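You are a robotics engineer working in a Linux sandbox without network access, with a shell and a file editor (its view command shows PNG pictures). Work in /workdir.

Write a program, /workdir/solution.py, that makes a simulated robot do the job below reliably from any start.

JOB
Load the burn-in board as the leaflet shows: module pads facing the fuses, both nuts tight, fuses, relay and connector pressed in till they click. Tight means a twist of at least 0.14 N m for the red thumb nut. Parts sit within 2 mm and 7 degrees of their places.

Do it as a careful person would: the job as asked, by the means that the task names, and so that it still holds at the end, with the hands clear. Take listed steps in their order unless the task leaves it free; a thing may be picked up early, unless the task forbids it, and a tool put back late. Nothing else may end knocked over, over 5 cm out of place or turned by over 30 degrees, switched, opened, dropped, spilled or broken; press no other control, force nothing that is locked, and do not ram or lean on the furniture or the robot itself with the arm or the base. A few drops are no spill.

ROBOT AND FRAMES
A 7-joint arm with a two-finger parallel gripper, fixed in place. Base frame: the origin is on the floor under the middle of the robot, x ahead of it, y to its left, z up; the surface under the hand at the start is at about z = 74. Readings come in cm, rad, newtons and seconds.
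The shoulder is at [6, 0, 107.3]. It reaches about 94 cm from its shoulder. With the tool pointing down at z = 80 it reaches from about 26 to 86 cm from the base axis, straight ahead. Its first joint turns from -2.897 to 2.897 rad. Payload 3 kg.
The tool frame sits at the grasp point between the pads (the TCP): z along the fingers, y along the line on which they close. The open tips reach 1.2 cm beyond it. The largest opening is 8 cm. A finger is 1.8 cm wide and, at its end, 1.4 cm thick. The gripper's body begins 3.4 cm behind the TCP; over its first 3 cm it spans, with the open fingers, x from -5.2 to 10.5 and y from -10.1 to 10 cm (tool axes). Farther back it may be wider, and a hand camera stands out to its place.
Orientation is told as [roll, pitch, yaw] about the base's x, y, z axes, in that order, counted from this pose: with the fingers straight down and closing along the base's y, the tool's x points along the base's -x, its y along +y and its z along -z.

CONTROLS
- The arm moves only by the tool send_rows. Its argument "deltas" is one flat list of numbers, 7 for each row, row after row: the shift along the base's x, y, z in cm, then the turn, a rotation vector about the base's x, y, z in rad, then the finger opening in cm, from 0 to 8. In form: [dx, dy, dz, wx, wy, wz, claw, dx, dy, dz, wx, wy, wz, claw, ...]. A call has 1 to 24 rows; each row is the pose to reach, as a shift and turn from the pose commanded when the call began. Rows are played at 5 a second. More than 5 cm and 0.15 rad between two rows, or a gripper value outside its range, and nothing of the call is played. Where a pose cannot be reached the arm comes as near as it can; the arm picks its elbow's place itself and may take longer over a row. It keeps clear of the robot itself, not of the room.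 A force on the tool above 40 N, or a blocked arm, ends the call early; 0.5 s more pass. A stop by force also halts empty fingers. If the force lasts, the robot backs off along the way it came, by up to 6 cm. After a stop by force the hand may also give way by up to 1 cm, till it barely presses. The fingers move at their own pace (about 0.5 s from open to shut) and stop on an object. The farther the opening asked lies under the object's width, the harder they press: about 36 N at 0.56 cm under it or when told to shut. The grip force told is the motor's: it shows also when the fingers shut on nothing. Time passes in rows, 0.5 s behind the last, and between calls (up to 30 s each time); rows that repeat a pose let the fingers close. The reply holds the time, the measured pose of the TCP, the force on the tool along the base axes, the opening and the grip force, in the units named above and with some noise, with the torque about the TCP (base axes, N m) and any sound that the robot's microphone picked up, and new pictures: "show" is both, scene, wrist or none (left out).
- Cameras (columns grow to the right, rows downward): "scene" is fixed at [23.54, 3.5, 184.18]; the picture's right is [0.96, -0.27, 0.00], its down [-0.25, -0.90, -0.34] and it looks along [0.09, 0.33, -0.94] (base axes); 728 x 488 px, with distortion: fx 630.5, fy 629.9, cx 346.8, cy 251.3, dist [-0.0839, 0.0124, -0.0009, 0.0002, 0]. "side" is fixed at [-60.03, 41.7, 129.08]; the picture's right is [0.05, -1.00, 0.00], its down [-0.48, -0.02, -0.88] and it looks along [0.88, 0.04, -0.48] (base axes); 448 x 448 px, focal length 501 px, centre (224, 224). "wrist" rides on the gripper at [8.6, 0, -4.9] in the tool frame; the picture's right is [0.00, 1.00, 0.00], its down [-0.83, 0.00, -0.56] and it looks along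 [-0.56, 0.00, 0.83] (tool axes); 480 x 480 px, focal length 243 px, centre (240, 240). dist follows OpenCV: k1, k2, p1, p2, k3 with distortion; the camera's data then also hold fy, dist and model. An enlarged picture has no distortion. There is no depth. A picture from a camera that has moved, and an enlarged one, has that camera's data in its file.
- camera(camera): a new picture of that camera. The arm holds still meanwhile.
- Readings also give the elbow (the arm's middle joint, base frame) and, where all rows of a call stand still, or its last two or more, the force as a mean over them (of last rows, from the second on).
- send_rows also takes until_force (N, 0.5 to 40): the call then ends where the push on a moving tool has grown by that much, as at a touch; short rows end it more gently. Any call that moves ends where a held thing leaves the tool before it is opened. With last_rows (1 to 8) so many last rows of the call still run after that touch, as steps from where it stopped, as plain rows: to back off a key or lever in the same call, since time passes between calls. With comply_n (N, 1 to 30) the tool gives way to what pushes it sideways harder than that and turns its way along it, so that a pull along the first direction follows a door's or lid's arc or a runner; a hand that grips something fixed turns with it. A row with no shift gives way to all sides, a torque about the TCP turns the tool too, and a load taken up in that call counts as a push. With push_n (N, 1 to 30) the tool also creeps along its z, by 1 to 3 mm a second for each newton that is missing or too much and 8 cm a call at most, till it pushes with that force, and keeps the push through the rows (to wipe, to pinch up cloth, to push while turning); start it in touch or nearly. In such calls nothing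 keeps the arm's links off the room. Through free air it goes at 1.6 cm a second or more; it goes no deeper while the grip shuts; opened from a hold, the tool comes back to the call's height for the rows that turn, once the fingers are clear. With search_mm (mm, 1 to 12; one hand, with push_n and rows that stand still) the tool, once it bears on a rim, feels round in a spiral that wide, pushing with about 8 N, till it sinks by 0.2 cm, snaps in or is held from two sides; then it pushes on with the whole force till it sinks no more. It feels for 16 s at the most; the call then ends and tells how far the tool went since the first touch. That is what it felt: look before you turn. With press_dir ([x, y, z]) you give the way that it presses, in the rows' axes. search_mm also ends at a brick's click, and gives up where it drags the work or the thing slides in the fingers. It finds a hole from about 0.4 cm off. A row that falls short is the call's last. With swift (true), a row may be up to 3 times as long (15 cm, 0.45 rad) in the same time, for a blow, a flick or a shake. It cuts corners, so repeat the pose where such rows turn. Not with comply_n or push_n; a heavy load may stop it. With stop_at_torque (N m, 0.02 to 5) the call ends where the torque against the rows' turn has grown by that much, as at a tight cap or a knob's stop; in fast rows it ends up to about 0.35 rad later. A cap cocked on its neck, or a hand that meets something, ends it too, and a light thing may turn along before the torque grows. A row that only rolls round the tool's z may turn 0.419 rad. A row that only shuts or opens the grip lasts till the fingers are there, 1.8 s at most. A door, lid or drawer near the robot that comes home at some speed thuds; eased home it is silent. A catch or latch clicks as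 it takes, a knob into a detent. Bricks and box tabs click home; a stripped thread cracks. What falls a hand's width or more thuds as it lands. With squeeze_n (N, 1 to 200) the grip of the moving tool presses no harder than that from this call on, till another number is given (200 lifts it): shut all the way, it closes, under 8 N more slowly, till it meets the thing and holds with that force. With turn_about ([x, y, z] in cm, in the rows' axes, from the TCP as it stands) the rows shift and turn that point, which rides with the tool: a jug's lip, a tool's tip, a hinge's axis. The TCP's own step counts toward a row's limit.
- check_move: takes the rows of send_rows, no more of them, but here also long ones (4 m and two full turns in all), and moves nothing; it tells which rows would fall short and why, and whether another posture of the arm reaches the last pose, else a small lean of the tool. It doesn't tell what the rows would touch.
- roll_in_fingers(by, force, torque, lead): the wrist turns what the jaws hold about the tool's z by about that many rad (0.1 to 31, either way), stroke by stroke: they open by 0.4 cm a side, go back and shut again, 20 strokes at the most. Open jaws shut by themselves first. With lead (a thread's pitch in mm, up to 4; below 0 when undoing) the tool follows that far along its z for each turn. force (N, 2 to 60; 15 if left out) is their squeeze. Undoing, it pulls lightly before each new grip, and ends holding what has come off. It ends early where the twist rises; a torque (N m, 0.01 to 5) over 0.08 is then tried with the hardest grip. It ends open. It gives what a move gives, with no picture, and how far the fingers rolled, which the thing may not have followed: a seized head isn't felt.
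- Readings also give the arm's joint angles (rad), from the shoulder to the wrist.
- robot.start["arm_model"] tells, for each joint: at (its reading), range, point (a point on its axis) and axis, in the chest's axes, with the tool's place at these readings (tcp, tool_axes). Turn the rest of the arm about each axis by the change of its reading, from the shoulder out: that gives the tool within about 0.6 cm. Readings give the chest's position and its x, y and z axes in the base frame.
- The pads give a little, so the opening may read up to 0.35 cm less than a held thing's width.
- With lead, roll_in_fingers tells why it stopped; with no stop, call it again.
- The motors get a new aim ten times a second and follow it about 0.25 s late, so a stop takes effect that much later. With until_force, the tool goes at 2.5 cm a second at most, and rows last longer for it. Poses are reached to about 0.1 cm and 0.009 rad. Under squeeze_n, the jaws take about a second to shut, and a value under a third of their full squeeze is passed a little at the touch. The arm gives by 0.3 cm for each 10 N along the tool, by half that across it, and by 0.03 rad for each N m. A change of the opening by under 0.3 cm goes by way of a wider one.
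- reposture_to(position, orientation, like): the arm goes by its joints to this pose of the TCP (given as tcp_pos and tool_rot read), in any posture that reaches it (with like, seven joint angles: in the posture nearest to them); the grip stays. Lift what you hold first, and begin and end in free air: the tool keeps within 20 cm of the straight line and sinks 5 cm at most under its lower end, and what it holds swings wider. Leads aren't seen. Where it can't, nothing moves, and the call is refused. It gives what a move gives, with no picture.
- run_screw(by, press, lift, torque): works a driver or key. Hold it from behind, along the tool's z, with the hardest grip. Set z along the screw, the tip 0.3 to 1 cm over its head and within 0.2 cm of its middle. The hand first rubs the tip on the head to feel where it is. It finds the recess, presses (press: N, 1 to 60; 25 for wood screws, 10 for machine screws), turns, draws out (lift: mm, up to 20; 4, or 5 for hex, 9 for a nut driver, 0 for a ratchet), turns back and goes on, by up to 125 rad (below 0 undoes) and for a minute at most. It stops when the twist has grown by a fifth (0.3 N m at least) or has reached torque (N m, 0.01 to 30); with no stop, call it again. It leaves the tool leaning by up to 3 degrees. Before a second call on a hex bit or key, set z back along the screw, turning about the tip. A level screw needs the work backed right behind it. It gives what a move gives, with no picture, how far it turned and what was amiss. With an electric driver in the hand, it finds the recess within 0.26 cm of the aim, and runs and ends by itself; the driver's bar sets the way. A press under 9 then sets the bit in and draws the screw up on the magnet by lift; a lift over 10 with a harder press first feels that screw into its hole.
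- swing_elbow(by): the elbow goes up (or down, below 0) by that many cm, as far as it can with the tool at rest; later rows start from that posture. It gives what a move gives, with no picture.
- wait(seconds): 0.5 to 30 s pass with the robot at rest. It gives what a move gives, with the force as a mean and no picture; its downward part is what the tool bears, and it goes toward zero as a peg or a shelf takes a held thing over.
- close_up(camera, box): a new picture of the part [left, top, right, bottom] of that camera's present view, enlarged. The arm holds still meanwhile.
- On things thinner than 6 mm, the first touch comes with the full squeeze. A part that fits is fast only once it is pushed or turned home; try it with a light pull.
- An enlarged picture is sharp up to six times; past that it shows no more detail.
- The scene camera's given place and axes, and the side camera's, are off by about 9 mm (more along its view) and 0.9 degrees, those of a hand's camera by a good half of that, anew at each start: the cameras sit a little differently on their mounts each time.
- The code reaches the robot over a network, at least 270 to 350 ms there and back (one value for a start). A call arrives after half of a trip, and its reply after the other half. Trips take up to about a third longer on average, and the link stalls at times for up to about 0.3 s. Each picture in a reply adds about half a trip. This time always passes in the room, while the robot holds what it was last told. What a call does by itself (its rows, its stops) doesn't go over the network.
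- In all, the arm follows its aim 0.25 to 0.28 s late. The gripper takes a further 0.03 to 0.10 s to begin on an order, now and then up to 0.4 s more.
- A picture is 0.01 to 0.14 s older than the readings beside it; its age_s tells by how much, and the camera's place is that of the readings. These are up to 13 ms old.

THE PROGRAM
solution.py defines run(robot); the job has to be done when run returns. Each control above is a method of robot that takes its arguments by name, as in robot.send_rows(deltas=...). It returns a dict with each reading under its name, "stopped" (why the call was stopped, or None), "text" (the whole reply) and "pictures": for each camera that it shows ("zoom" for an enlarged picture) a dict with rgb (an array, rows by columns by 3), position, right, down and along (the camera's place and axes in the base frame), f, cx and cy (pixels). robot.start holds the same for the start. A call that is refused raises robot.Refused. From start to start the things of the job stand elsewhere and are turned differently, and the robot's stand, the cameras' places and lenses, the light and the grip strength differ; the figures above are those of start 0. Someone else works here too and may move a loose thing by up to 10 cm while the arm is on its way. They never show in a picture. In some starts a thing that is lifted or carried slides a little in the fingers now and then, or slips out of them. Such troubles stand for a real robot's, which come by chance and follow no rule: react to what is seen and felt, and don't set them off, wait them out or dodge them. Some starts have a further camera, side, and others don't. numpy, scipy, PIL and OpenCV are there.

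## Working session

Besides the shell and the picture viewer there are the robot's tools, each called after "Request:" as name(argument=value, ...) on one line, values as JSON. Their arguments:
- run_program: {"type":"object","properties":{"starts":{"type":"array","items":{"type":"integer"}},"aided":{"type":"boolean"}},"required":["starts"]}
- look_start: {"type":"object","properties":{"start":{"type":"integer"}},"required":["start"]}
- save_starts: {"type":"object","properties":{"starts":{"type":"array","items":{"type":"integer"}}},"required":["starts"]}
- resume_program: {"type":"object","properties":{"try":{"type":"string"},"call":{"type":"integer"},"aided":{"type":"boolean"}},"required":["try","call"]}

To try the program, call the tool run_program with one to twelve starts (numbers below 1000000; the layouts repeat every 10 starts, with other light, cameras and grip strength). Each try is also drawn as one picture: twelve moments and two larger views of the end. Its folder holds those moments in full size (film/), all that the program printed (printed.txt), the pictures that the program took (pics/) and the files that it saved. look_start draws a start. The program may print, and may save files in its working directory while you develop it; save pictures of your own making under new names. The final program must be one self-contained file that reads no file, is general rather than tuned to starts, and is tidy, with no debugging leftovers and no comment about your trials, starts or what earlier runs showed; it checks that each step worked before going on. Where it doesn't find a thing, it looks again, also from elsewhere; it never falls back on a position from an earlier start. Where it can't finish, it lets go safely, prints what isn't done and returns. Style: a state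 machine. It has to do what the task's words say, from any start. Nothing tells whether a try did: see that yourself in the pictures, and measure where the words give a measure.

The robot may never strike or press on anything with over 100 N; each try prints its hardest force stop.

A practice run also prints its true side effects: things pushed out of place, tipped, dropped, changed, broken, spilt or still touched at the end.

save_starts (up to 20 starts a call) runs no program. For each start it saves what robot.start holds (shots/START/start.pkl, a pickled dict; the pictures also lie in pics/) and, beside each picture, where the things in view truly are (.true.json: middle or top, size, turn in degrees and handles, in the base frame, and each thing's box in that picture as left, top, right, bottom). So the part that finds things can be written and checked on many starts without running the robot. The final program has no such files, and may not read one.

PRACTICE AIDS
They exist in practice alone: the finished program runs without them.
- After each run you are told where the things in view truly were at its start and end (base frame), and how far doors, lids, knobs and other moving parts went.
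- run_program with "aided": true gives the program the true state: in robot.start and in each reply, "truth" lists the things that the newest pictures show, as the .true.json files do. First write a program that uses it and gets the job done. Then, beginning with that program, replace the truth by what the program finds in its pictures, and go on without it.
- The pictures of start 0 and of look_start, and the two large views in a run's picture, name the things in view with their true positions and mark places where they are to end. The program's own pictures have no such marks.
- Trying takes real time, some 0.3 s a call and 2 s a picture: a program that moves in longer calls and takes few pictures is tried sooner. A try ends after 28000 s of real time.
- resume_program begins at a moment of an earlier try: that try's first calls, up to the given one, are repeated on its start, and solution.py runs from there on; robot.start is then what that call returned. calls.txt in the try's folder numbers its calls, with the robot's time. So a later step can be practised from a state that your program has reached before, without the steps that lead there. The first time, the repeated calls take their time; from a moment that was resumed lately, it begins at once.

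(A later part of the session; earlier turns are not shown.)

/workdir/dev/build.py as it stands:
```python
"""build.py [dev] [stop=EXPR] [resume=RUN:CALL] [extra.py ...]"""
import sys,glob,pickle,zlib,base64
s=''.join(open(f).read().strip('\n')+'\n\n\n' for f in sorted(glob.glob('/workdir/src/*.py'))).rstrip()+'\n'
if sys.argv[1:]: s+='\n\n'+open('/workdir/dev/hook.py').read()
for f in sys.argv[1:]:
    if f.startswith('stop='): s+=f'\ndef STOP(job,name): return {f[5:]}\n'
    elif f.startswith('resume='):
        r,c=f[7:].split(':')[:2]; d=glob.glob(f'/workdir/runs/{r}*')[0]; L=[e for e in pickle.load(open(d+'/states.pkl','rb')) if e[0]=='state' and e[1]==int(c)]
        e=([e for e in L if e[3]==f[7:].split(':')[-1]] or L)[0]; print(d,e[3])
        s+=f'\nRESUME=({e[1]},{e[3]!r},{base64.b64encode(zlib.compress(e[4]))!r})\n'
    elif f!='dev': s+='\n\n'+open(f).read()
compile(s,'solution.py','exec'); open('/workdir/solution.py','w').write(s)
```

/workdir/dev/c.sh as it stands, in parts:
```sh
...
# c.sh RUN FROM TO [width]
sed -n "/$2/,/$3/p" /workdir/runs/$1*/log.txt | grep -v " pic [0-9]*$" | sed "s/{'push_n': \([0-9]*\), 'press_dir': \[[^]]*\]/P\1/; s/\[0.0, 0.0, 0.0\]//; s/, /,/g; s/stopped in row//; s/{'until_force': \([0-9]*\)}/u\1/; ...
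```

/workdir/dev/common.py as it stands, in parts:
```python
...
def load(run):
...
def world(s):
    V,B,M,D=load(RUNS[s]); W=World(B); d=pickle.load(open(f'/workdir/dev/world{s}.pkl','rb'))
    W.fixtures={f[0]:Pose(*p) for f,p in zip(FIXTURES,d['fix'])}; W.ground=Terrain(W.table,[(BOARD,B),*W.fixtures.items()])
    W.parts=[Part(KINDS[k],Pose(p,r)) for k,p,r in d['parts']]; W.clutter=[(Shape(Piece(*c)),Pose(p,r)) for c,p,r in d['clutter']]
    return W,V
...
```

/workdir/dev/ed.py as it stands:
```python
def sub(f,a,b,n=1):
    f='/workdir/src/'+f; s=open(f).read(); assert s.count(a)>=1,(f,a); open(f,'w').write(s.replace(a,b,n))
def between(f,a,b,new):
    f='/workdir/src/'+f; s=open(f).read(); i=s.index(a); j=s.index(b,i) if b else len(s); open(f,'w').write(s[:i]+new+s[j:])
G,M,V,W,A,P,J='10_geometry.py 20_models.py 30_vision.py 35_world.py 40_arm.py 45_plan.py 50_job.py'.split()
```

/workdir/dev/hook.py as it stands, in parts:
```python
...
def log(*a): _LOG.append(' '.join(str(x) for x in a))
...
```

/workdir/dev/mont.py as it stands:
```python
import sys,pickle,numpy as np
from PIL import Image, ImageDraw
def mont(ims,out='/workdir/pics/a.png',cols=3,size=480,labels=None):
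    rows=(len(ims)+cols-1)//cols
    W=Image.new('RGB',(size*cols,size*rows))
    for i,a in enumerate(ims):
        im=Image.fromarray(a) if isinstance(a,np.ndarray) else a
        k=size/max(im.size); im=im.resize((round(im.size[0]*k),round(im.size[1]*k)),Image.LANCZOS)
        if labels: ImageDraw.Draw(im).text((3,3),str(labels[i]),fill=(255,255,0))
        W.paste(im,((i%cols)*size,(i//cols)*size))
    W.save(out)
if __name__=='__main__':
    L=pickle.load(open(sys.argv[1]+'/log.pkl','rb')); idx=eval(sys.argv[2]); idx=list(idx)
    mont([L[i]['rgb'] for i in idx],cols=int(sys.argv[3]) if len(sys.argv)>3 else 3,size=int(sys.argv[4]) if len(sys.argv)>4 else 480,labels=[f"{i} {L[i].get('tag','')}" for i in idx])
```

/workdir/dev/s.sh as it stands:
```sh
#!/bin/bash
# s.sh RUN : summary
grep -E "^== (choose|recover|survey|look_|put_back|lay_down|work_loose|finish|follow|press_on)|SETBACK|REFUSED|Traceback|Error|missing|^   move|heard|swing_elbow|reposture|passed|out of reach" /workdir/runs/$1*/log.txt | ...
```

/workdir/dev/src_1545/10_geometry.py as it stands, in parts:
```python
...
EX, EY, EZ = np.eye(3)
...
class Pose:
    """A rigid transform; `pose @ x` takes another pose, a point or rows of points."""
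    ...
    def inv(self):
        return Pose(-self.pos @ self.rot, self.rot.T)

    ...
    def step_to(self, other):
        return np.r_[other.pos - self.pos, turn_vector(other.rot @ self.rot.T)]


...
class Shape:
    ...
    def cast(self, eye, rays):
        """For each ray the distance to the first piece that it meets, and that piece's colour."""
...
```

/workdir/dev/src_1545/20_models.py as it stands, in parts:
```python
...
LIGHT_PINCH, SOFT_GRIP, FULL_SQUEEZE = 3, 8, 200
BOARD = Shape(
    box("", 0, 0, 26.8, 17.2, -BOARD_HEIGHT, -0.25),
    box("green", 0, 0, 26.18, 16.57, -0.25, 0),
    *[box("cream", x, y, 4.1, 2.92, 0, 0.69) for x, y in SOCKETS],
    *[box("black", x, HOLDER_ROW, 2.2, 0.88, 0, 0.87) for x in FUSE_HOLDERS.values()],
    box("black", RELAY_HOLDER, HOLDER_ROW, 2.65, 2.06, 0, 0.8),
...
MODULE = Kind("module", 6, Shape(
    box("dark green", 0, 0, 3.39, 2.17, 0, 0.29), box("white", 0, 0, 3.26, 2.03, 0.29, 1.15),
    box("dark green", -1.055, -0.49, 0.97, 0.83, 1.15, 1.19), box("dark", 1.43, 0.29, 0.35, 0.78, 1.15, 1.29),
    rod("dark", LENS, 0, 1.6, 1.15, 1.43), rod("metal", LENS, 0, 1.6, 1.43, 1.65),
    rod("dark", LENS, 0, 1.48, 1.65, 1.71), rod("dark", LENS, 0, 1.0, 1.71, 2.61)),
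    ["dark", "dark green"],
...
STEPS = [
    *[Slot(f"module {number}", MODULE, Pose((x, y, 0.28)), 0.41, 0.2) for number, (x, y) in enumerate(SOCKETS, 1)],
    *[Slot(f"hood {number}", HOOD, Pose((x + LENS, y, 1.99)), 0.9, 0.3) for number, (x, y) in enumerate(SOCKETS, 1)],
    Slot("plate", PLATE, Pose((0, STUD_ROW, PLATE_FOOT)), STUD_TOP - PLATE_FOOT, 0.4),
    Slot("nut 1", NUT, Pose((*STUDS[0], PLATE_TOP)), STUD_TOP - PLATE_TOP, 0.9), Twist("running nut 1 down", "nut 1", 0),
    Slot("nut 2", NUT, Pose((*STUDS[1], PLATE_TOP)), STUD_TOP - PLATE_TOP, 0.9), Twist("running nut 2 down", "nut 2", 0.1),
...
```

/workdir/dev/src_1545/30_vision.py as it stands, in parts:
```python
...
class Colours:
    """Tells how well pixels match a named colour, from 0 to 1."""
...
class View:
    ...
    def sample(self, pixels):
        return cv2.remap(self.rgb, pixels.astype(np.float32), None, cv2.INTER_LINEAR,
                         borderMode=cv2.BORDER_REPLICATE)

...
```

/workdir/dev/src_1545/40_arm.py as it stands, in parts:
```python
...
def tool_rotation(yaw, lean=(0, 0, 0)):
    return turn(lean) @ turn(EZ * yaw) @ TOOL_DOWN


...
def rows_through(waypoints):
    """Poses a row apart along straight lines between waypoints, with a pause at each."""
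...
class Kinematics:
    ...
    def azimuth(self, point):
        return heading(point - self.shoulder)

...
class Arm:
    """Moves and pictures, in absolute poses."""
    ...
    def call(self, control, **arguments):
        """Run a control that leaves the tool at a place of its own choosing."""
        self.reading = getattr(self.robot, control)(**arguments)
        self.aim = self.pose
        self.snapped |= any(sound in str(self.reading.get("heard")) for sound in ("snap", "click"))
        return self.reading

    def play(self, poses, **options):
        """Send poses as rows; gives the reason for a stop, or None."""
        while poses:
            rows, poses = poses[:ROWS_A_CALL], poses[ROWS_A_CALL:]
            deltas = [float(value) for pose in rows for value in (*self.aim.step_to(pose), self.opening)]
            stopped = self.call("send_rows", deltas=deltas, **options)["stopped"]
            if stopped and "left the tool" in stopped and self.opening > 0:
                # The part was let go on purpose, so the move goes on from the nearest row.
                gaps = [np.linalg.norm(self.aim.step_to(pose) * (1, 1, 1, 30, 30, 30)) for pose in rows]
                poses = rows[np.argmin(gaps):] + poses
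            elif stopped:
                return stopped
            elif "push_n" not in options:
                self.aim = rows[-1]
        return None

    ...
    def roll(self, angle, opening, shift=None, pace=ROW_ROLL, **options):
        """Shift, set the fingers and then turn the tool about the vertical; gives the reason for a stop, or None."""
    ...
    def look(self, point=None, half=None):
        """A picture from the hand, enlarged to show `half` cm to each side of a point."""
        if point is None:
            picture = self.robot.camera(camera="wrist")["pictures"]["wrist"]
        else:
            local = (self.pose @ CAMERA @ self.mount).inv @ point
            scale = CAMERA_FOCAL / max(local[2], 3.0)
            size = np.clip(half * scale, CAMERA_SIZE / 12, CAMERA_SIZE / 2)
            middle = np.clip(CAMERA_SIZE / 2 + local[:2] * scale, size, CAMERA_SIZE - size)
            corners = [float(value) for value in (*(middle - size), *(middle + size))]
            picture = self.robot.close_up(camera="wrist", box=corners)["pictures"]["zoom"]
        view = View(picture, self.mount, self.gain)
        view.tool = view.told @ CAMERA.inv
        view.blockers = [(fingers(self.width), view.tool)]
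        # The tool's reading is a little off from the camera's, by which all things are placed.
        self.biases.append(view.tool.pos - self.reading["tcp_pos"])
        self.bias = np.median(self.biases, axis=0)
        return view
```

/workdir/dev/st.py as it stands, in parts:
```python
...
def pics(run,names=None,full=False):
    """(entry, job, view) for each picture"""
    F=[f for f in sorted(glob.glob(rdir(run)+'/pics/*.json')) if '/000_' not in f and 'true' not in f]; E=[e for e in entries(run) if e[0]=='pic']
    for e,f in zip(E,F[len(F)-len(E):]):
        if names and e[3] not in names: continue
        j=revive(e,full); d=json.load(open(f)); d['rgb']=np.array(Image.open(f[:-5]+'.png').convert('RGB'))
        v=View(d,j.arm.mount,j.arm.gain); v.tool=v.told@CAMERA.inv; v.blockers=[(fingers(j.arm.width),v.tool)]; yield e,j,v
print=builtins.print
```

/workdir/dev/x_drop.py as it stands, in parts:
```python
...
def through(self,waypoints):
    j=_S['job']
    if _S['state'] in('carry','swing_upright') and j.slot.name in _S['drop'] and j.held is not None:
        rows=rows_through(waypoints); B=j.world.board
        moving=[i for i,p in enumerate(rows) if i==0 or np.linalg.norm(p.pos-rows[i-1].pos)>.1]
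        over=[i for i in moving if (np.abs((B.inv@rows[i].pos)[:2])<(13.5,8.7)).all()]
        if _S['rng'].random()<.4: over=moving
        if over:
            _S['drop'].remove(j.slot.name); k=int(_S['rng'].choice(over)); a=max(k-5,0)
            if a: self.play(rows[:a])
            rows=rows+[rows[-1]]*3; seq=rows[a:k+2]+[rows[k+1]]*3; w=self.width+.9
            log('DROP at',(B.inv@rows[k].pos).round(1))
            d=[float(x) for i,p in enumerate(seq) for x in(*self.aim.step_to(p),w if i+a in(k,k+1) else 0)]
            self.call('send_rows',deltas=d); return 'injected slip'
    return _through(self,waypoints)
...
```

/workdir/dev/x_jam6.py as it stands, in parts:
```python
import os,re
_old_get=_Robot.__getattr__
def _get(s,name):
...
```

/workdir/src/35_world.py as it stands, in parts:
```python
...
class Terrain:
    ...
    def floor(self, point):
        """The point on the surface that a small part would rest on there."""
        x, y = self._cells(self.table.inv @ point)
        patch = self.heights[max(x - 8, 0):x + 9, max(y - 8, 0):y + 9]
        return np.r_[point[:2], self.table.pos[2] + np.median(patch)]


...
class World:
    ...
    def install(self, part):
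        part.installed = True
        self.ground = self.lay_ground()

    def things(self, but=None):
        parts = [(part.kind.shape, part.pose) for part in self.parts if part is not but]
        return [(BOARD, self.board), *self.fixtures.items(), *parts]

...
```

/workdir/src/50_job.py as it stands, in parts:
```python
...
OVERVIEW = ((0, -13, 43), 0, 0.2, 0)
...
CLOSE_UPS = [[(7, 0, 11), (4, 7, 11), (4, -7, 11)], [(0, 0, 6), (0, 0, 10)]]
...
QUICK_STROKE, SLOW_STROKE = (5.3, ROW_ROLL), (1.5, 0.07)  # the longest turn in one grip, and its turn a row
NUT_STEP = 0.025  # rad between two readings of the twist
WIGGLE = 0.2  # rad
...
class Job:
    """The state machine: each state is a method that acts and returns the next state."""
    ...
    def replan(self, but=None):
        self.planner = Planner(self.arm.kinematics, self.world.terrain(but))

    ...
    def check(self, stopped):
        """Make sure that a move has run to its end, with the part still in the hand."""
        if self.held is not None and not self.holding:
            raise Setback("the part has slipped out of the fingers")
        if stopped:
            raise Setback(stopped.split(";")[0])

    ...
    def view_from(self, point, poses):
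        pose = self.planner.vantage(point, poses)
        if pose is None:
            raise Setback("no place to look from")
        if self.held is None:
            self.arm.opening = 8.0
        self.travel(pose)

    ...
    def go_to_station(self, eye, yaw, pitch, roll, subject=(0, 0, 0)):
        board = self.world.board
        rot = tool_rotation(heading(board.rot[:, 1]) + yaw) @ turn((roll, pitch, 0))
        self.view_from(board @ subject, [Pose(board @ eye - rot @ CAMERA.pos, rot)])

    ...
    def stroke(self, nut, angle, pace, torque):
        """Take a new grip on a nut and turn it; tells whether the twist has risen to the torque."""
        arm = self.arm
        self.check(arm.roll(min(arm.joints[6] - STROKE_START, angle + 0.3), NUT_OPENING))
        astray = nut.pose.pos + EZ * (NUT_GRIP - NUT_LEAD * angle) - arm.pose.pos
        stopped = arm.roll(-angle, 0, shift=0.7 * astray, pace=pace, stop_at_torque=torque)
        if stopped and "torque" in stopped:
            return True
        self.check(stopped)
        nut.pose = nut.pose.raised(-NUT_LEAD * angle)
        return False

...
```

```bash
cd /workdir; for s in 111 114; do echo "--- $s"; grep -n -B7 -A6 "passed its limit" runs/045_start$s/log.txt | grep -v " pic [0-9]*$" | sed "s/\[0.0, 0.0, 0.0\]//; s/, /,/g; s/  */ /g; s/{'stop_at_torque'/{T/" | cut -c1-170; done
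```

```text
--- 111
587- 396 t692 r14 yaw 4.9 -> [10.86,2.89,5.98] F [-0.3,-0.7,0.5] w 3.04 Tz -0.01 q7 -2.902 
588- 397 t696 r15 [-0.04,-0.06,-0.11] yaw -4.9 {T: 0.12} -> [10.7,2.74,5.77] F [-3.0,-0.6,0.1] w 2.16 Tz 0.0 q7 1.525 
589- 398 t698 r6 yaw 1.8 -> [10.7,2.78,5.88] F [0.1,-0.3,0.0] w 3.04 Tz -0.03 q7 -0.103 
591- gap 0.022
592-== tighten @399 running nut 2 down w873
593- 400 t701 r6 yaw 1.8 -> [10.7,2.75,5.9] F [0.8,-1.2,0.2] w 3.04 Tz 0.03 q7 -1.719 
594: 401 t702 r24 [0.07,0.03,-0.06] yaw -1.5 {T: 0.1} -> [10.79,2.66,5.86] F [1.0,-2.1,-0.2] w 2.27 Tz -0.03 q7 -1.716 stopped in row 2: the force on the tool passed its 
595: SETBACK stopped in row 2: the force on the tool passed its limit at 40 N (the readings are from after the stop)
596: > running nut 2 down: stopped in row 2: the force on the tool passed its limit at 40 N (the readings are from after the stop)
597-== recover @401 running nut 2 down w878
598- 402 t703 r1 -> [10.75,2.72,5.88] F [0.1,-0.7,0.4] w 2.93 
599- 403 t706 r6 [0.0,0.0,4.0] {'until_force': 10} -> [10.75,2.69,9.82] F [-0.9,0.0,0.5] w 2.93 
600-== follow_board @403 running nut 2 down w882
601- 404 t710 r16 [-10.79,-8.22,26.57] yaw -1.8 -> [-0.03,-5.49,36.44] F [-0.4,0.3,-0.3] w 8.0 
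--
631- gap 0.002
632- 424 t743 r1 [-0.07,0.02,-0.98] -> [-10.8,2.84,7.31] F [-0.2,-0.4,1.6] w 3.0 Tz 0.01 q7 0.648 
633- 425 t744 r3 [0.0,0.0,-1.18] {'until_force': 4} -> [-10.79,2.81,6.12] F [-0.3,-0.4,0.4] w 3.0 Tz 0.02 q7 0.672 
634- 426 t746 r2 [0.0,0.0,-0.34] {'until_force': 3} -> [-10.78,2.81,5.87] F [-0.2,-0.8,-0.5] w 3.0 Tz -0.03 q7 0.677 
635-== run_down @426 tightening nut 1 w948
636-== tighten @426 tightening nut 1 w948
637- 427 t748 r6 yaw 1.8 -> [-10.87,2.7,5.85] F [-0.0,-0.3,-0.3] w 3.0 Tz 0.0 q7 -0.899 Q [-0.5,0.5,0.8,2.4,-0.7,0.5,-0.9] 
638: 428 t749 r24 [0.05,0.07,-0.03] yaw -1.5 {T: 0.22} -> [-10.78,2.75,5.84] F [0.9,-2.7,1.3] w 2.08 Tz 0.01 q7 -0.894 Q [-0.5,0.5,0.8,2.4,-0.7,0.5,-0.9] stopped in row 2
639: SETBACK stopped in row 2: the force on the tool passed its limit at 40 N (the readings are from after the stop)
640: > tightening nut 1: stopped in row 2: the force on the tool passed its limit at 40 N (the readings are from after the stop)
641-== recover @428 tightening nut 1 w951
642- 429 t750 r1 -> [-10.78,2.77,5.84] F [-0.2,0.1,-0.0] w 2.82 Q [-0.5,0.5,0.8,2.4,-0.7,0.5,-0.9] 
643- 430 t753 r6 [0.0,0.0,4.0] {'until_force': 10} -> [-10.73,2.86,9.79] F [-0.1,-0.5,-0.1] w 2.82 Q [-0.6,0.4,0.9,2.4,-0.6,0.6,-1.0] 
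644-== follow_board @430 tightening nut 1 w954
645- 431 t754 swing_elbow {'by': 20} -> [-10.82,2.8,9.84] F [-0.8,-0.1,-0.4] w 2.82 Q [0.0,0.2,0.4,2.4,-0.2,0.5,-1.3] {'out of reach,approached as far as the arm can': 'r
646- 432 t758 r16 [10.82,-8.36,26.59] yaw -1.8 -> [-0.05,-5.73,36.35] F [-0.8,0.2,0.2] w 8.0 
--- 114
553- 373 t659 r13 yaw 4.8 -> [10.8,2.77,5.96] F [0.1,0.0,0.5] w 2.97 Tz 0.01 q7 -2.836 
554- 374 t663 r14 [-0.0,0.02,-0.1] yaw -4.8 {T: 0.12} -> [10.74,2.75,5.86] F [-2.3,-5.9,5.1] w 2.06 Tz 0.01 q7 1.445 Q [1.2,0.5,-1.0,2.5,0.9,0.6,1.4] 
555- 375 t666 r7 yaw 2.1 -> [10.89,2.82,5.83] F [0.2,0.7,-0.2] w 2.95 Tz -0.04 q7 -0.344 
557- gap 0.009
558-== tighten @376 running nut 2 down w820
559- 377 t668 r6 yaw 1.8 -> [10.75,2.82,5.86] F [-0.9,-0.0,-0.1] w 2.95 Tz 0.02 q7 -1.936 
560: 378 t670 r24 [0.03,-0.01,-0.04] yaw -1.5 {T: 0.1} -> [10.8,2.71,5.85] F [1.1,-2.9,0.0] w 2.1 Tz 0.0 q7 -1.927 stopped in row 2: the force on the tool passed its limi
561: SETBACK stopped in row 2: the force on the tool passed its limit at 40 N (the readings are from after the stop)
562: > running nut 2 down: stopped in row 2: the force on the tool passed its limit at 40 N (the readings are from after the stop)
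563-== recover @378 running nut 2 down w824
564- 379 t671 r1 -> [10.75,2.81,5.85] F [0.2,-0.9,-0.0] w 2.8 
565- 380 t673 r6 [0.0,0.0,4.0] {'until_force': 10} -> [10.85,2.79,9.77] F [0.9,0.2,-1.0] w 2.8 
566-== follow_board @380 running nut 2 down w828
567- 381 t677 r16 [-10.8,-8.26,26.59] yaw -1.8 -> [-0.03,-5.53,36.47] F [0.6,0.6,-0.5] w 8.0 
--
729- part [17.05,-3.54,-0.69] tilt 90.0 share 0.89 
730- move lay_down cost 3.31 lean [0,0] area 0.31 tool [17.29,-3.45,0.34] [47.38,-5.78,-0.16]
731-== pick @495 orange fuse w1148
732- 496 t876 r14 [0.21,0.05,-2.16] yaw 1.7 -> [17.22,-3.43,2.88] F [0.9,0.2,-0.7] w 3.08 
733- 497 t877 r2 [0.02,-0.0,-1.45] -> [17.28,-3.42,1.47] F [-0.1,-0.1,-0.1] w 3.08 
734- 498 t878 r2 [0.0,0.0,-0.83] {'until_force': 4} -> [17.24,-3.4,0.66] F [0.5,-0.1,0.1] w 3.08 
735- 499 t880 r2 [0.0,0.0,-0.37] {'until_force': 3} -> [17.27,-3.45,0.29] F [0.6,0.2,-1.1] w 3.08 stopped in row 2: TOUCH 
736: 500 t882 r1 {'squeeze_n': 8} -> [17.29,-3.49,0.41] F [-0.4,-0.5,1.7] w 2.47 stopped in row 1: the force on the tool passed its limit at 40 N (the readings are from a
737- 501 t883 r3 [0.0,0.0,2.0] -> [17.24,-3.45,2.25] F [0.6,-0.7,0.4] w 2.16 
738-== lay_down @501 orange fuse w1156
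739- 502 t888 r20 [28.5,-2.17,0.07] yaw -2.5 -> [45.79,-5.75,2.37] F [-0.2,0.8,-0.4] w 2.16 
740- 503 t890 r4 [1.58,-0.12,-0.07] -> [47.35,-5.86,2.39] F [-0.6,-0.4,0.3] w 2.16 
741- 504 t891 r4 [0.03,0.08,-1.98] {'until_force': 3} -> [47.35,-5.73,0.34] F [0.8,-0.4,0.2] w 2.16 
742- 505 t894 r16 [0.0,0.0,-1.5] {'until_force': 2} -> [47.41,-5.66,-0.21] F [-0.1,1.1,0.4] w 2.16 stopped in row 8: TOUCH 
```

```bash
cd /workdir; dev/s.sh 045_start605 120 | grep -v "move carry cost 0\.\|^== choose\|swing_elbow" | head -50; grep -A4 "^== verify.*hood" runs/045_start605/log.txt | grep "part"; ls runs/045_start605 runs/045_start605/film
```

```text
== survey @20 w26
 missing []
 SETBACK the part has slipped out of the fingers
== recover @46 module 1 w79
== look_nearby @47 module 1 w81
== survey @50 module 1 w84
 missing ['hood']
 move carry cost 1.1 lean [6,6] area 0.62
 move lay_down cost 7.1 lean [27,27] area 0.3
== lay_down @192 module 6 w329
== survey @309 hood 6 w498
 missing []
 SETBACK the part is not where it was seen
== recover @328 hood 6 w535
== look_nearby @330 hood 6 w538
== survey @333 hood 6 w542
 missing []
 move swing_upright cost 0 lean [0,90] area 0.36
 544 t974 r5 P12} -> err [-0.07,-0.03,0.0] F [2.0,-3.4,9.0] w 1.79 {'heard': 'snap'}
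 move swing_upright cost 0 lean [0,90] area 0.36
 SETBACK the part has slipped out of the fingers
== recover @560 orange fuse w1225
== look_nearby @561 orange fuse w1227
 move swing_upright cost 0 lean [0,90] area 0.36
 SETBACK the part does not sit well in the fingers
== recover @579 orange fuse w1252
== put_back @580 orange fuse w1254
== look_nearby @586 orange fuse w1269
 move swing_upright cost 0 lean [0,90] area 0.36
 625 t1116 r5 P12} -> err [-0.02,-0.01,0.05] F [0.1,-3.4,8.8] w 1.75 {'heard': 'snap'}
 move lay_down cost 0.93 lean [2,0] area 0.29
== lay_down @641 red fuse w1368
 move swing_upright cost 0 lean [0,90] area 0.36
 676 t1196 r5 P12} -> err [-0.06,0.01,-0.01] F [1.2,-4.1,8.8] w 1.8 {'heard': 'snap'}
 move lay_down cost 0.0 lean [0,0] area 1.57
== lay_down @690 relay w1448
 move lay_down cost 7.77 lean [30,54] area 1.74
== lay_down @708 relay w1473
 SETBACK the part has slipped out of the fingers
== recover @725 relay w1494
== look_nearby @726 relay w1495
 751 t1324 r5 P30} -> err [0.29,0.05,-0.45] F [7.5,-11.4,26.5] w 1.9 {'heard': 'snap'}
 772 t1356 r8 [0.0,0.0,-1.45] {'until_force': 5} -> err [0.03,-0.06,0.06] F [0.6,-0.6,-0.6] w 2.94 stopped in row 8: TOU
== finish @776 w1586
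   part [-6.25, 5.45, 2.88] tilt 0.0 share 0.86  board 0.87 [ 0.01 -0.04]
   part [0.0, 5.43, 2.88] tilt 0.0 share 0.79  board 0.99 [-0.01 -0.07]
   part [6.05, 5.37, 2.88] tilt 0.0 share 0.91  board 0.86 [-0.01 -0.09]
   part [-6.3, 0.19, 2.88] tilt 0.0 share 0.96  board 0.89 [ 0.02 -0.04]
   part [-0.04, 0.25, 2.88] tilt 0.0 share 0.87  board 0.95 [ 0.   -0.05]
   part [6.12, 0.35, 2.88] tilt 0.0 share 0.87  board 0.89 [-0.01 -0.07]
runs/045_start605:
calls.txt
film
film.png
log.txt
pics
printed.txt
solution.py
states.pkl

runs/045_start605/film:
00_0s.png
01_35s.png
02_86s.png
03_145s.png
04_230s.png
05_325s.png
06_503s.png
07_690s.png
08_853s.png
09_995s.png
10_1224s.png
11_1369s.png
```

```bash
cd /workdir/dev; python3 - <<'E'
from st import *
L=[(e,j,v) for e,j,v in pics('045_start605',['verify','carry','survey']) ]
sel=[x for x in L if x[1].slot and ((x[1].slot.name=='hood 6' and x[0][3]=='verify') or (x[1].slot.name=='plate' and x[0][3]=='verify'))]
sel=[x for x in L if x[0][3]=='survey' and x[0][1]>333 and not x[2].wide][:1]+sel
ims=[np.clip(v.rgb,0,255).astype(np.uint8) for e,j,v in sel]
print([(e[1],e[3]) for e,j,v in sel])
cv2.imwrite('/workdir/pics/a.png',np.hstack(ims)[...,::-1])
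E
```

```text
[(336, 'survey'), (367, 'verify'), (389, 'verify')]
```

View /workdir/pics/a.png

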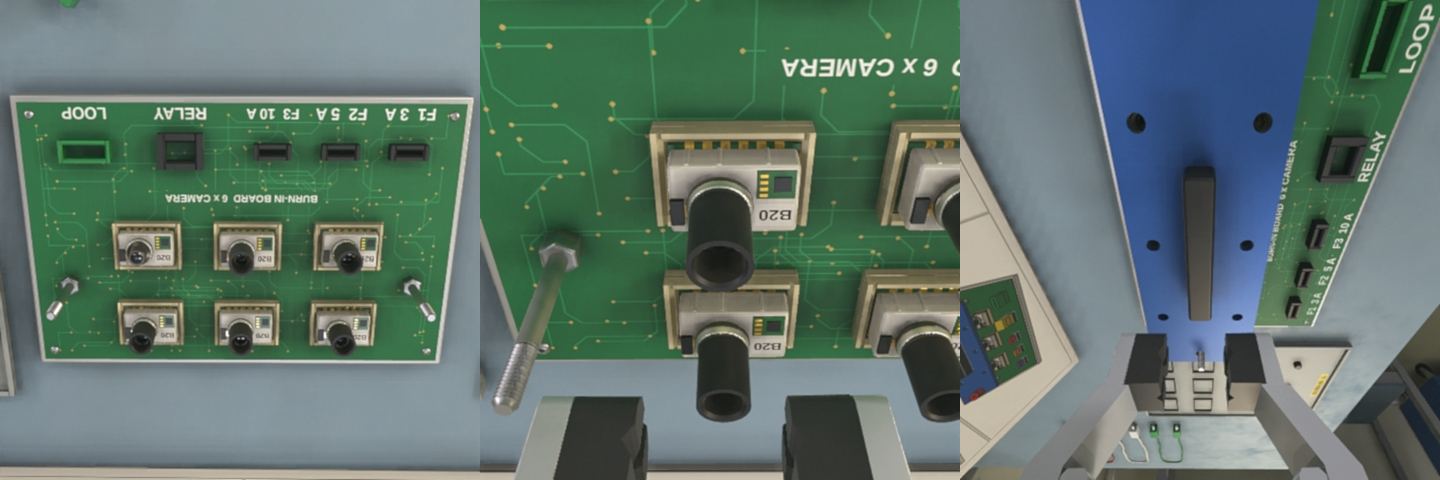

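```bash
cd /workdir; for s in 111 113 115 608 605; do echo "--- $s"; grep -B2 "SETBACK the part has slipped" runs/045_start$s/log.txt | grep -v " pic [0-9]*$\|^--" | sed "s/\[0.0, 0.0, 0.0\]//; s/, /,/g; s/  */ /g" | cut -c1-125; grep -A22 "SETBACK the part has slipped" runs/045_start$s/log.txt | grep -E "^==|^   part" | cut -c1-50 | tr '\n' ' '; echo; done; grep -h -B9 -A3 "SETBACK the fingers came" runs/045_start113/log.txt | cut -c1-140
```

```text
--- 111
== carry @153 module 6 w238
 154 t243 r20 [20.31,1.07,5.65] yaw -2.3 -> [-23.97,-1.29,8.58] F [0.8,-0.2,0.7] w 0.01 stopped in row 12: the held thing lef
 SETBACK the part has slipped out of the fingers
   part [-32.38, -1.81, 0.39] tilt 0.0 share 0.81  == recover @154 module 6 w240 == look_nearby @155 module 6 w243 == choose @158 module 6 w247 == inspect @158 module 6 w247    part [-29.02, -1.62, 0.39] tilt 0.0 share 0.76  == pick @162 module 6 w255 
--- 113
== carry @148 module 5 w238
 149 t250 r15 [34.45,-16.16,3.22] yaw -0.9 -> [-0.11,0.07,5.8] F [0.6,0.4,-0.2] w 0.0 
 SETBACK the part has slipped out of the fingers
   part [-34.96, 16.24, -0.11] tilt 0.0 share 0.84 == recover @149 module 5 w241 == look_at_slot @150 module 5 w242 == verify @152 module 5 w243    part [-0.38, 0.19, 1.59] tilt 0.0 share 0.78  b == choose @153 module 5 w245 == inspect @153 module 6 w245    part [1.7, -14.44, -0.11] tilt 0.0 share 0.83  == pick @157 module 6 w250 
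--- 115
== carry @66 module 2 w122
 67 t117 r20 [17.7,8.95,6.16] yaw -2.4 -> [-29.22,-9.01,8.65] F [0.1,-0.1,0.7] w 0.0 stopped in row 16: the held thing left t
 SETBACK the part has slipped out of the fingers
   part [-40.97, -15.13, -0.11] tilt 0.0 share 0.8 == recover @67 module 2 w126 == look_nearby @68 module 2 w127 == choose @71 module 2 w131 == inspect @71 module 2 w132    part [-12.09, -14.96, -0.11] tilt 0.0 share 0.7 == pick @75 module 2 w139 
--- 608
== carry @198 hood 3 w308
 199 t318 r14 [24.35,21.25,5.21] -> [6.05,5.44,7.03] F [0.2,-0.1,-0.8] w 0.01 stopped in row 14: the held thing left the tool
 SETBACK the part has slipped out of the fingers
== carry @339 hood 6 w552
 340 t570 r20 [45.74,17.05,5.33] yaw -2.1 -> [-16.31,-8.08,7.89] F [3.6,1.6,-0.4] w 0.0 stopped in row 12: the held thing lef
 SETBACK the part has slipped out of the fingers
   part [-18.17, -15.83, -0.53] tilt 0.0 share 0.9 == recover @199 hood 3 w312 == look_at_slot @200 hood 3 w313 == look_nearby @202 hood 3 w314 == choose @205 hood 3 w318 == inspect @205 hood 3 w318    part [2.68, 2.61, 0.75] tilt 90.0 share 0.99  == pick @209 hood 3 w332    part [-39.58, -16.8, -0.53] tilt 0.0 share 1.0  == recover @340 hood 6 w556 == look_nearby @341 hood 6 w557 == survey @344 hood 6 w561 
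--- 605
== carry @45 module 1 w77
 46 t74 r15 [34.54,20.63,3.03] yaw 0.9 -> [-28.48,-7.45,8.27] F [4.4,3.9,0.8] w 0.0 stopped in row 8: the held thing left the
 SETBACK the part has slipped out of the fingers
== swing_upright @559 orange fuse w1222
 560 t999 r18 [-36.2,0.62,4.95] yaw -2.1 -> [14.77,-12.0,4.95] F [-3.0,0.8,-0.1] w 0.01 stopped in row 11: the held thing lef
 SETBACK the part has slipped out of the fingers
== carry @724 relay w1492
 725 t1283 r18 [9.97,8.85,3.31] yaw -2.1 -> [-2.0,-10.6,5.79] F [0.6,0.6,-0.4] w 0.0 stopped in row 10: the held thing left t
 SETBACK the part has slipped out of the fingers
   part [-41.02, -15.14, -0.11] tilt 0.0 share 0.8 == recover @46 module 1 w79 == look_nearby @47 module 1 w81 == survey @50 module 1 w84    part [32.23, -4.72, -0.69] tilt 90.0 share 0.99 == recover @560 orange fuse w1225 == look_nearby @561 orange fuse w1227 == choose @564 orange fuse w1230 == inspect @564 orange fuse w1230    part [19.25, -12.79, -0.69] tilt 90.0 share 0.9 == pick @569 orange fuse w1238    part [-6.37, -14.6, 0.17] tilt 0.0 share 0.92   == recover @725 relay w1494 == look_nearby @726 relay w1495 == choose @729 relay w1498 == inspect @729 relay w1498    part [-3.81, -10.27, 0.38] tilt 37.2 share 0.71 == pick @733 relay w1501 
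   37 pic 22
   38 t64 r3 [6.99, 0.6, -5.03]  -> [-0.82, -12.72, 6.74] F [-0.9, 0.4, -0.7] w 8.01  
   39 pic 23
   part [-0.79, -12.6, -0.11] tilt 0.0 share 0.84 
   move carry cost 0.06 lean [0, 0] area 0.93 tool [-0.79, -12.6, 0.34] [-6.6, 5.4, 2.04]
== pick @39 module 1 w68
   40 t67 r2 [0.02, 0.02, -2.08]  -> [-0.84, -12.47, 4.71] F [0.1, -0.1, -0.3] w 2.7  
   41 t69 r2 [0.01, -0.04, -1.51]  -> [-0.8, -12.54, 3.26] F [0.2, 0.5, -0.1] w 2.7  
   42 t71 r6 [0.0, 0.0, -2.62] {'until_force': 4} -> [-0.85, -12.42, 0.94] F [0.4, -0.7, 0.7] w 2.7 stopped in row 6: TOUCH 
   SETBACK the fingers came down on something
   > module 1: the fingers came down on something
== recover @42 module 1 w72
   43 t72 r1 [0.0, 0.0, 0.0]  -> [-0.85, -12.42, 0.95] F [0.1, -0.1, 0.2] w 3.44  
```

```bash
cd /workdir/dev; cat > t80.py <<'E'
from st import *
def stats(v,j,shape,pose,colour,others):
    px=np.stack(np.meshgrid(np.arange(4,476,3),np.arange(4,476,3)),-1).reshape(-1,2).astype(float)
    d,c=v.cast([(shape,pose)],px); d2,_=v.cast([*others,*v.blockers],px); m=(c==colour)&(d<d2)
    n=int(np.sqrt(len(px))); m=cv2.erode(m.reshape(n,n).astype(np.uint8),np.ones((3,3),np.uint8)).ravel()>0
    if m.sum()<10: return None
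    C=Colours(v.sample(px[m][None])[0]); q=lambda a,k=0:'/'.join(f'{x:.{k}f}' for x in np.percentile(a,[15,50,85]))
    return f'h{q(C.hue)} s{q(C.saturation,2)} v{q(C.value)}'
for s in (110,111,112,113,114,115,116,117):
    L=[(e,j,v) for e,j,v in pics(f'045_start{s}',['verify']) if j.slot.name=='connector']
    e,j,v=L[-1]; W=j.world; p=j.part
    print(s,'con',stats(v,j,p.kind.shape,p.pose,'green',W.things(but=p)),'| pcb',stats(v,j,BOARD,W.board,'green',W.things()[1:]))
for e,j,v in pics('039_start105',['survey','look_nearby']):
    if e[1] in(102,105):
        c={102:(362,200),105:(245,278)}[e[1]]; C=Colours(v.rgb[c[1]-8:c[1]+8,c[0]-8:c[0]+8]); print('mod',np.median(C.hue),np.median(C.saturation),np.median(C.value),stats(v,j,BOARD,j.world.board,'green',j.world.things()[1:]))
E
python3 t80.py; cat common.py | head -40
```

```text
110 con h130/132/134 s0.33/0.44/0.54 v93/118/147 | pcb h129/134/136 s0.25/0.38/0.51 v67/89/107
111 con h131/133/135 s0.32/0.44/0.56 v87/98/137 | pcb h135/137/141 s0.23/0.37/0.51 v61/87/102
112 con h130/133/135 s0.35/0.45/0.55 v73/78/106 | pcb h131/135/136 s0.23/0.38/0.51 v51/66/80
113 con h130/132/134 s0.32/0.45/0.54 v83/88/133 | pcb h131/134/136 s0.23/0.36/0.51 v59/83/100
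114 con h130/132/134 s0.34/0.45/0.55 v89/106/138 | pcb h131/134/136 s0.24/0.37/0.52 v63/87/104
115 con h130/132/134 s0.35/0.44/0.54 v85/100/125 | pcb h130/134/136 s0.23/0.37/0.50 v61/79/96
116 con h131/132/134 s0.33/0.45/0.56 v85/89/127 | pcb h131/135/136 s0.23/0.37/0.50 v61/80/96
117 con h127/129/134 s0.28/0.33/0.50 v75/124/134 | pcb h131/134/135 s0.23/0.34/0.50 v54/76/95
mod 135.56857 0.44455957 115.61865 h131/134/135 s0.29/0.38/0.45 v108/125/132
mod 133.34293 0.34488034 112.67919 h131/134/135 s0.29/0.38/0.44 v101/116/121
import sys,pickle,glob,numpy as np,cv2
sys.path.insert(0,'/workdir/dev')
from mont import mont
for _f in sorted(glob.glob('/workdir/src/*.py')): exec(compile(open(_f).read(),_f,'exec'),globals())
np.set_printoptions(precision=3,suppress=True,linewidth=160)
def draw(view,things,reach=None,col=(255,0,255)):
    im=np.clip(view.rgb,0,255).astype('u1').copy()
    for shape,pose in things:
        o=find_outline(view,shape,pose,reach or 0.05)
        for p,w in zip(view.project(pose@o.points),o.weights): cv2.circle(im,tuple(int(round(a*8)) for a in p),6,col if w>0.2 else (0,255,255),-1,cv2.LINE_AA,3)
    return im
def pfit(views_poses,make,params,free,reaches=(0.3,0.2,0.1,0.07,0.05,0.05),freedom=LEVEL):
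    """views_poses: list of [views,pose]; fits named params and poses"""
    params=dict(params); nf=len(freedom)
    for reach in reaches:
        shape=make(**params)
        O=[[find_outline(v,shape,p,reach) for v in vs] for vs,p in views_poses]
        w=np.concatenate([o.weights for os in O for o in os])
        def res(x):
            s=make(**{**params,**{k:params[k]+x[i] for i,k in enumerate(free)}}); out=[]
            for j,((vs,p),os) in enumerate(zip(views_poses,O)):
                q=p.nudged(x[len(free)+nf*j:len(free)+nf*j+nf]@freedom)
                out+=[misfit(v,o._replace(points=s.on_edges(o.edges,o.fractions)),q) for v,o in zip(vs,os)]
            return np.concatenate(out)
        z=np.zeros(len(free)+nf*len(views_poses)); x=solve(res,w,reach/3,z,z); r=res(x)
        for i,k in enumerate(free): params[k]+=x[i]
        for j,vp in enumerate(views_poses): vp[1]=vp[1].nudged(x[len(free)+nf*j:len(free)+nf*j+nf]@freedom)
    print({k:round(float(params[k]),3) for k in free},'med',np.median(abs(r[w>.2])).round(4),'share',np.mean((abs(r)<.035)&(w>.2)).round(2),[(p.pos,round(heading(p.rot[:,0])/DEG,2)) for _,p in views_poses][:3])
    return params
import inspect
def defaults(f): return {k:v.default for k,v in inspect.signature(f).parameters.items()}

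def load(run):
    D=pickle.load(open(glob.glob(f'/workdir/runs/{run}*/log.pkl')[0],'rb')); V=[]
    mount=Pose(*D['mount'])
    import json
    J=[json.load(open(f)) for f in sorted(glob.glob(f'/workdir/runs/{run}*/pics/*.json')) if '/000_' not in f]
    for c,j in zip(D['L'],J):
        if len(J)==len(D['L']): c['told']=(j['position'],Rotation.from_matrix(np.array([j['right'],j['down'],j['along']]).T).as_matrix())
        R=c['told'][1]; v=View(dict(rgb=c['rgb'],right=R[:,0],down=R[:,1],along=R[:,2],position=c['told'][0],f=c['f'],cx=c['c'][0]+.5,cy=c['c'][1]+.5),mount)
```

```bash
cd /workdir; sed -n 75,206p src/10_geometry.py
```

```text
        return Pose(self.pos + shift, self.rot)

    def raised(self, height):
        return self.shifted(EZ * height)

    def nudged(self, step):
        """Shifted by step[:3] and turned about its own origin by step[3:], in the outer axes."""
        return Pose(self.pos + step[:3], turn(step[3:6]) @ self.rot)

    def swung(self, rot, point):
        """Turned by rot about a point."""
        return Pose(point + rot @ (self.pos - point), rot @ self.rot)

    def step_to(self, other):
        return np.r_[other.pos - self.pos, turn_vector(other.rot @ self.rot.T)]


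def flat_pose(x, y, z, yaw=0.0):
    return Pose((x, y, z), turn(EZ * yaw))


Piece = namedtuple("Piece", "colour x y half_x half_y low high round")


def box(colour, x, y, size_x, size_y, low, high):
    return Piece(colour, x, y, size_x / 2, size_y / 2, low, high, False)


def rod(colour, x, y, diameter, low, high):
    return Piece(colour, x, y, diameter / 2, diameter / 2, low, high, True)


class Shape:
    """A rigid thing made of upright boxes and rods, each of one colour."""

    SIDES = 32

    def __init__(self, *pieces):
        self.pieces = pieces
        self.colours = sorted({piece.colour for piece in pieces} - {""})
        self.round = all(piece.round and piece.x == piece.y == 0 for piece in pieces)
        self.corners, self.planes, edges, faces = [], [], [], []
        for piece in pieces:
            ring = self._ring(piece)
            low = np.c_[ring, np.full(len(ring), piece.low)]
            high = np.c_[ring, np.full(len(ring), piece.high)]
            next_low, next_high = np.roll(low, -1, 0), np.roll(high, -1, 0)
            side = unit(np.cross(next_low - low, EZ))
            up = np.tile(EZ, (len(ring), 1))
            edges += [np.stack(ends, 1) for ends in ((low, next_low), (high, next_high), (low, high))]
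            faces += [np.stack(pair, 1) for pair in ((side, -up), (side, up), (side, np.roll(side, 1, 0)))]
            self.corners.append(np.r_[low, high])
            self.planes.append((np.r_[side, [EZ, -EZ]], np.r_[(side * low).sum(1), piece.high, -piece.low]))
        self.edges, self.faces = np.concatenate(edges), np.concatenate(faces)
        self.points = np.concatenate(self.corners)
        self.splits = np.cumsum([len(corners) for corners in self.corners])[:-1]
        self.middle = (self.points.min(0) + self.points.max(0)) / 2
        self.radius = np.linalg.norm(self.points - self.middle, axis=1).max()
        self.centres = np.array([corners.mean(0) for corners in self.corners])
        self.radii = np.array([np.linalg.norm(corners[0] - corners.mean(0)) for corners in self.corners])

    def _ring(self, piece):
        if piece.round:
            around = np.arange(self.SIDES) * 2 * np.pi / self.SIDES
            ring = np.c_[np.cos(around), np.sin(around)]
        else:
            ring = np.array([(1, -1), (1, 1), (-1, 1), (-1, -1)])
        return ring * (piece.half_x, piece.half_y) + (piece.x, piece.y)

    def contour(self, eye, spacing):
        """Evenly spaced (edge, fraction) samples of the pieces' outlines as seen from eye."""
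        facing = np.einsum("efk,ek->ef", self.faces, eye - self.edges[:, 0]) > 0
        edges = np.flatnonzero(facing[:, 0] != facing[:, 1])
        lengths = np.linalg.norm(self.edges[edges, 1] - self.edges[edges, 0], axis=1)
        ends = np.cumsum(lengths)
        along = np.arange(spacing / 2, ends[-1], spacing)
        which = np.searchsorted(ends, along)
        return edges[which], 1 - (ends[which] - along) / lengths[which]

    def on_edges(self, edges, fractions):
        start, end = self.edges[edges, 0], self.edges[edges, 1]
        return start + (end - start) * fractions[:, None]

    def entry(self, index, origins, rays):
        """How far along each ray a piece begins; infinite where the ray misses it."""
        normals, offsets = self.planes[index]
        slope = rays @ normals.T
        slope[np.abs(slope) < 1e-9] = 1e-9
        crossing = (offsets - origins @ normals.T) / slope
        enter = np.where(slope < 0, crossing, 0).max(-1)
        return np.where(enter < np.where(slope > 0, crossing, np.inf).min(-1), enter, np.inf)

    def cast(self, eye, rays):
        """For each ray the distance to the first piece that it meets, and that piece's colour."""
        nearest = np.full(len(rays), np.inf)
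        colours = np.full(len(rays), "", object)
        offsets = self.centres - eye
        passing = (offsets ** 2).sum(1) - np.maximum(rays @ offsets.T, 0).max(0, initial=0) ** 2
        for index in np.flatnonzero(passing < self.radii ** 2):
            enter = self.entry(index, eye, rays)
            first = enter < nearest
            nearest[first], colours[first] = enter[first], self.pieces[index].colour
        return nearest, colours

    def surface(self, spacing):
        """Points all over the pieces' surfaces."""
        found = []
        for piece, centre in zip(self.pieces, self.centres):
            half = np.array([piece.half_x, piece.half_y, (piece.high - piece.low) / 2])
            steps = [np.linspace(-1, 1, int(np.ceil(2 * size / spacing)) + 1) for size in half]
            grid = np.stack(np.meshgrid(*steps), -1).reshape(-1, 3)
            grid = grid[np.abs(grid).max(1) == 1]
            if piece.round:
                grid[:, :2] = unit(grid[:, :2]) * np.abs(grid[:, :2]).max(1, keepdims=True)
            found.append(centre + grid * half)
        return np.concatenate(found)

    def distance(self, points):
        """How far the points, in the shape's own frame, lie outside it (below 0 inside)."""
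        nearest = np.full(len(points), np.inf)
        for piece in self.pieces:
            dx, dy = np.abs(points[:, 0] - piece.x), np.abs(points[:, 1] - piece.y)
            dz = np.maximum(piece.low - points[:, 2], points[:, 2] - piece.high)
            if piece.round:
                gaps = np.c_[np.hypot(dx, dy) - piece.half_x, dz]
            else:
                gaps = np.c_[dx - piece.half_x, dy - piece.half_y, dz]
            outside = np.linalg.norm(np.maximum(gaps, 0), axis=1)
            nearest = np.minimum(nearest, outside + np.minimum(gaps.max(1), 0))
        return nearest
```

```bash
cd /workdir; python3 -c "
import json,glob
f=sorted(glob.glob('shots/3/pics/*wrist.true.json')+glob.glob('shots/3/pics/*scene.true.json'))[0]; d=json.load(open(f)); print(type(d), str(d)[:500]); L=d if isinstance(d,list) else list(d.values())[0]; print(sorted({t['name'] for t in L}))"
cd dev; PYTHONPATH=. python3 - <<'E'
from ed import *
sub(J,'''        stopped = arm.roll(-angle, 0, shift=0.7 * astray, pace=pace, stop_at_torque=torque)
''','''        self.check(arm.roll(0, 0, shift=0.7 * astray, squeeze_n=NUT_TOUCH))
        stopped = arm.roll(-angle, 0, pace=pace, stop_at_torque=torque, squeeze_n=FULL_SQUEEZE)
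''')
sub(J,"NUT_STEP = 0.025","NUT_TOUCH = 20  # N, the squeeze with which the fingers meet a nut on its stud\nNUT_STEP = 0.025")
E
cat > x_data.py <<'E'
STEPS[:]=[STEPS[-1],*STEPS[:6]]
_through=Arm.through
def PREP(job):
    r=_S['rng']=np.random.default_rng(int(job.arm.reading['pictures']['wrist']['rgb'].sum())%100000)
    _S['drop']=['connector','module 3','module 4','module 5','module 6']; _S['T']=[]
    f=_S['robot']._r.close_up
    def cu(**k):
        r=f(**k); _S['truth']=r.get('truth'); return r
    _S['robot']._r=type('R',(),{'__getattr__':lambda s,n,o=_S['robot']._r: cu if n=='close_up' else getattr(o,n)})()
def through(self,waypoints):
    j=_S['job']
    if _S['state']=='carry' and j.slot.name in _S['drop'] and j.held is not None:
        rows=rows_through(waypoints); B=j.world.board
        moving=[i for i,p in enumerate(rows) if i==0 or np.linalg.norm(p.pos-rows[i-1].pos)>.1]
        over=[i for i in moving if (np.abs((B.inv@rows[i].pos)[:2])<(12,7.5)).all()]
        _S['drop'].remove(j.slot.name); k=int(_S['rng'].choice(over)); a=max(k-5,0)
        if a: self.play(rows[:a])
        rows=rows+[rows[-1]]*3; seq=rows[a:k+2]+[rows[k+1]]*3; w=self.width+.9
        log('DROP at',(B.inv@rows[k].pos).round(1))
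        d=[float(x) for i,p in enumerate(seq) for x in(*self.aim.step_to(p),w if i+a in(k,k+1) else 0)]
        self.call('send_rows',deltas=d); return 'injected slip'
    return _through(self,waypoints)
Arm.through=through
_near=Job.look_nearby
def look_nearby(self):
    if self.slot.name in _S['drop'] or self.slot.name in('module 1','module 2'): return _near(self)
    world,arm,part=self.world,self.arm,self.part; B=world.board
    place=world.ground.floor(part.middle); self.replan(); rot=tool_rotation(arm.kinematics.azimuth(place))
    self.view_from(place,[Pose(place-rot@(0,0,28),rot)]); arm.look(place,14)
    self.go_to_station(*OVERVIEW); arm.look(B.pos,15)
    T=_S['truth']; T=T if isinstance(T,list) else next(v for v in T.values() if isinstance(v,list))
    c=[np.array(t['middle']) for t in T if ('module' if part.kind is MODULE else 'connector') in t['name'] and 'middle' in t]
    c=[m for m in c if all(np.linalg.norm(m-p.middle)>1.3 for p in world.parts if p is not part and p.kind is part.kind)]
    self.done[self.slot.name]=None
    if not c: log('TRUTH none',str(T)[:600]); world.parts.remove(part); return self.choose
    m=min(c,key=lambda m:np.linalg.norm(m-B.pos)); log('TRUTH',_S['n'],self.slot.name,(B.inv@m).round(2).tolist())
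    part.pose=Pose(m-part.kind.shape.middle); part.stray=True
    for st in (((-9,-14,22),0,0,0),((9,-14,22),0,0,0)): self.go_to_station(*st); arm.look(B@(st[0][0]*.6,0,0),10)
    rot=tool_rotation(arm.kinematics.azimuth(m)); radius=part.kind.shape.radius; self.replan()
    for offsets in CLOSE_UPS:
        self.view_from(m,[Pose(m-rot@(at+EZ*(radius-1.5)),rot) for at in offsets]); arm.look(m,radius+2)
    world.install(part); return self.choose
Job.look_nearby=look_nearby
def print(*a): log('   >',*a)
def STOP(job,name): return _S['bad']>9
E
cd ..; python3 dev/build.py dev/x_data.py
```

```text
<class 'dict'> {'time_s': 0.0, 'things': [{'name': 'camera module', 'centre': [78.7, 5.9, 75.3], 'size': [3.4, 2.2, 2.6], 'yaw': 63.0, 'tilt': 0, 'foot_top_z': [74.0, 76.6], 'box': [216, 396, 244, 423]}, {'name': 'lens hood', 'centre': [59.1, -4.5, 75.4], 'size': [1.5, 1.4, 1.8], 'yaw': -13.0, 'tilt': 0, 'foot_top_z': [74.5, 76.3], 'box': [356, 332, 368, 349]}, {'name': 'camera module', 'centre': [63.6, -8.8, 75.8], 'size': [3.4, 2.2, 2.6], 'yaw': 86.0, 'tilt': 0, 'foot_top_z': [74.5, 77.1], 'box': [316, 319, 
Traceback (most recent call last):
  File "<string>", line 3, in <module>
    f=sorted(glob.glob('shots/3/pics/*wrist.true.json')+glob.glob('shots/3/pics/*scene.true.json'))[0]; d=json.load(open(f)); print(type(d), str(d)[:500]); L=d if isinstance(d,list) else list(d.values())[0]; print(sorted({t['name'] for t in L}))
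                                                                                                                                                                                                                                                 ^
TypeError: 'float' object is not iterable
```

```bash
cd /workdir; python3 -c "
import json,glob
print(sorted({t['name'] for f in glob.glob('shots/3/pics/*.true.json') for t in json.load(open(f))['things']}))"; sed -i "s/t\['middle'\]/t['centre']/; s/'middle' in t/'centre' in t/" dev/x_data.py; python3 dev/build.py dev/x_data.py
```

```text
['camera module', 'hold-down plate', 'lens hood', 'purple blade fuse', 'red thumb nut']
```

```bash
cd /workdir; sed -i "s/if ('module' if part.kind is MODULE else 'connector') in t\['name'\]/if any(w in t['name'] for w in (['module'] if part.kind is MODULE else ['connector','plug','terminal']))/" dev/x_data.py; python3 dev/build.py dev/x_data.py; grep -c terminal solution.py
```

```text
1
```

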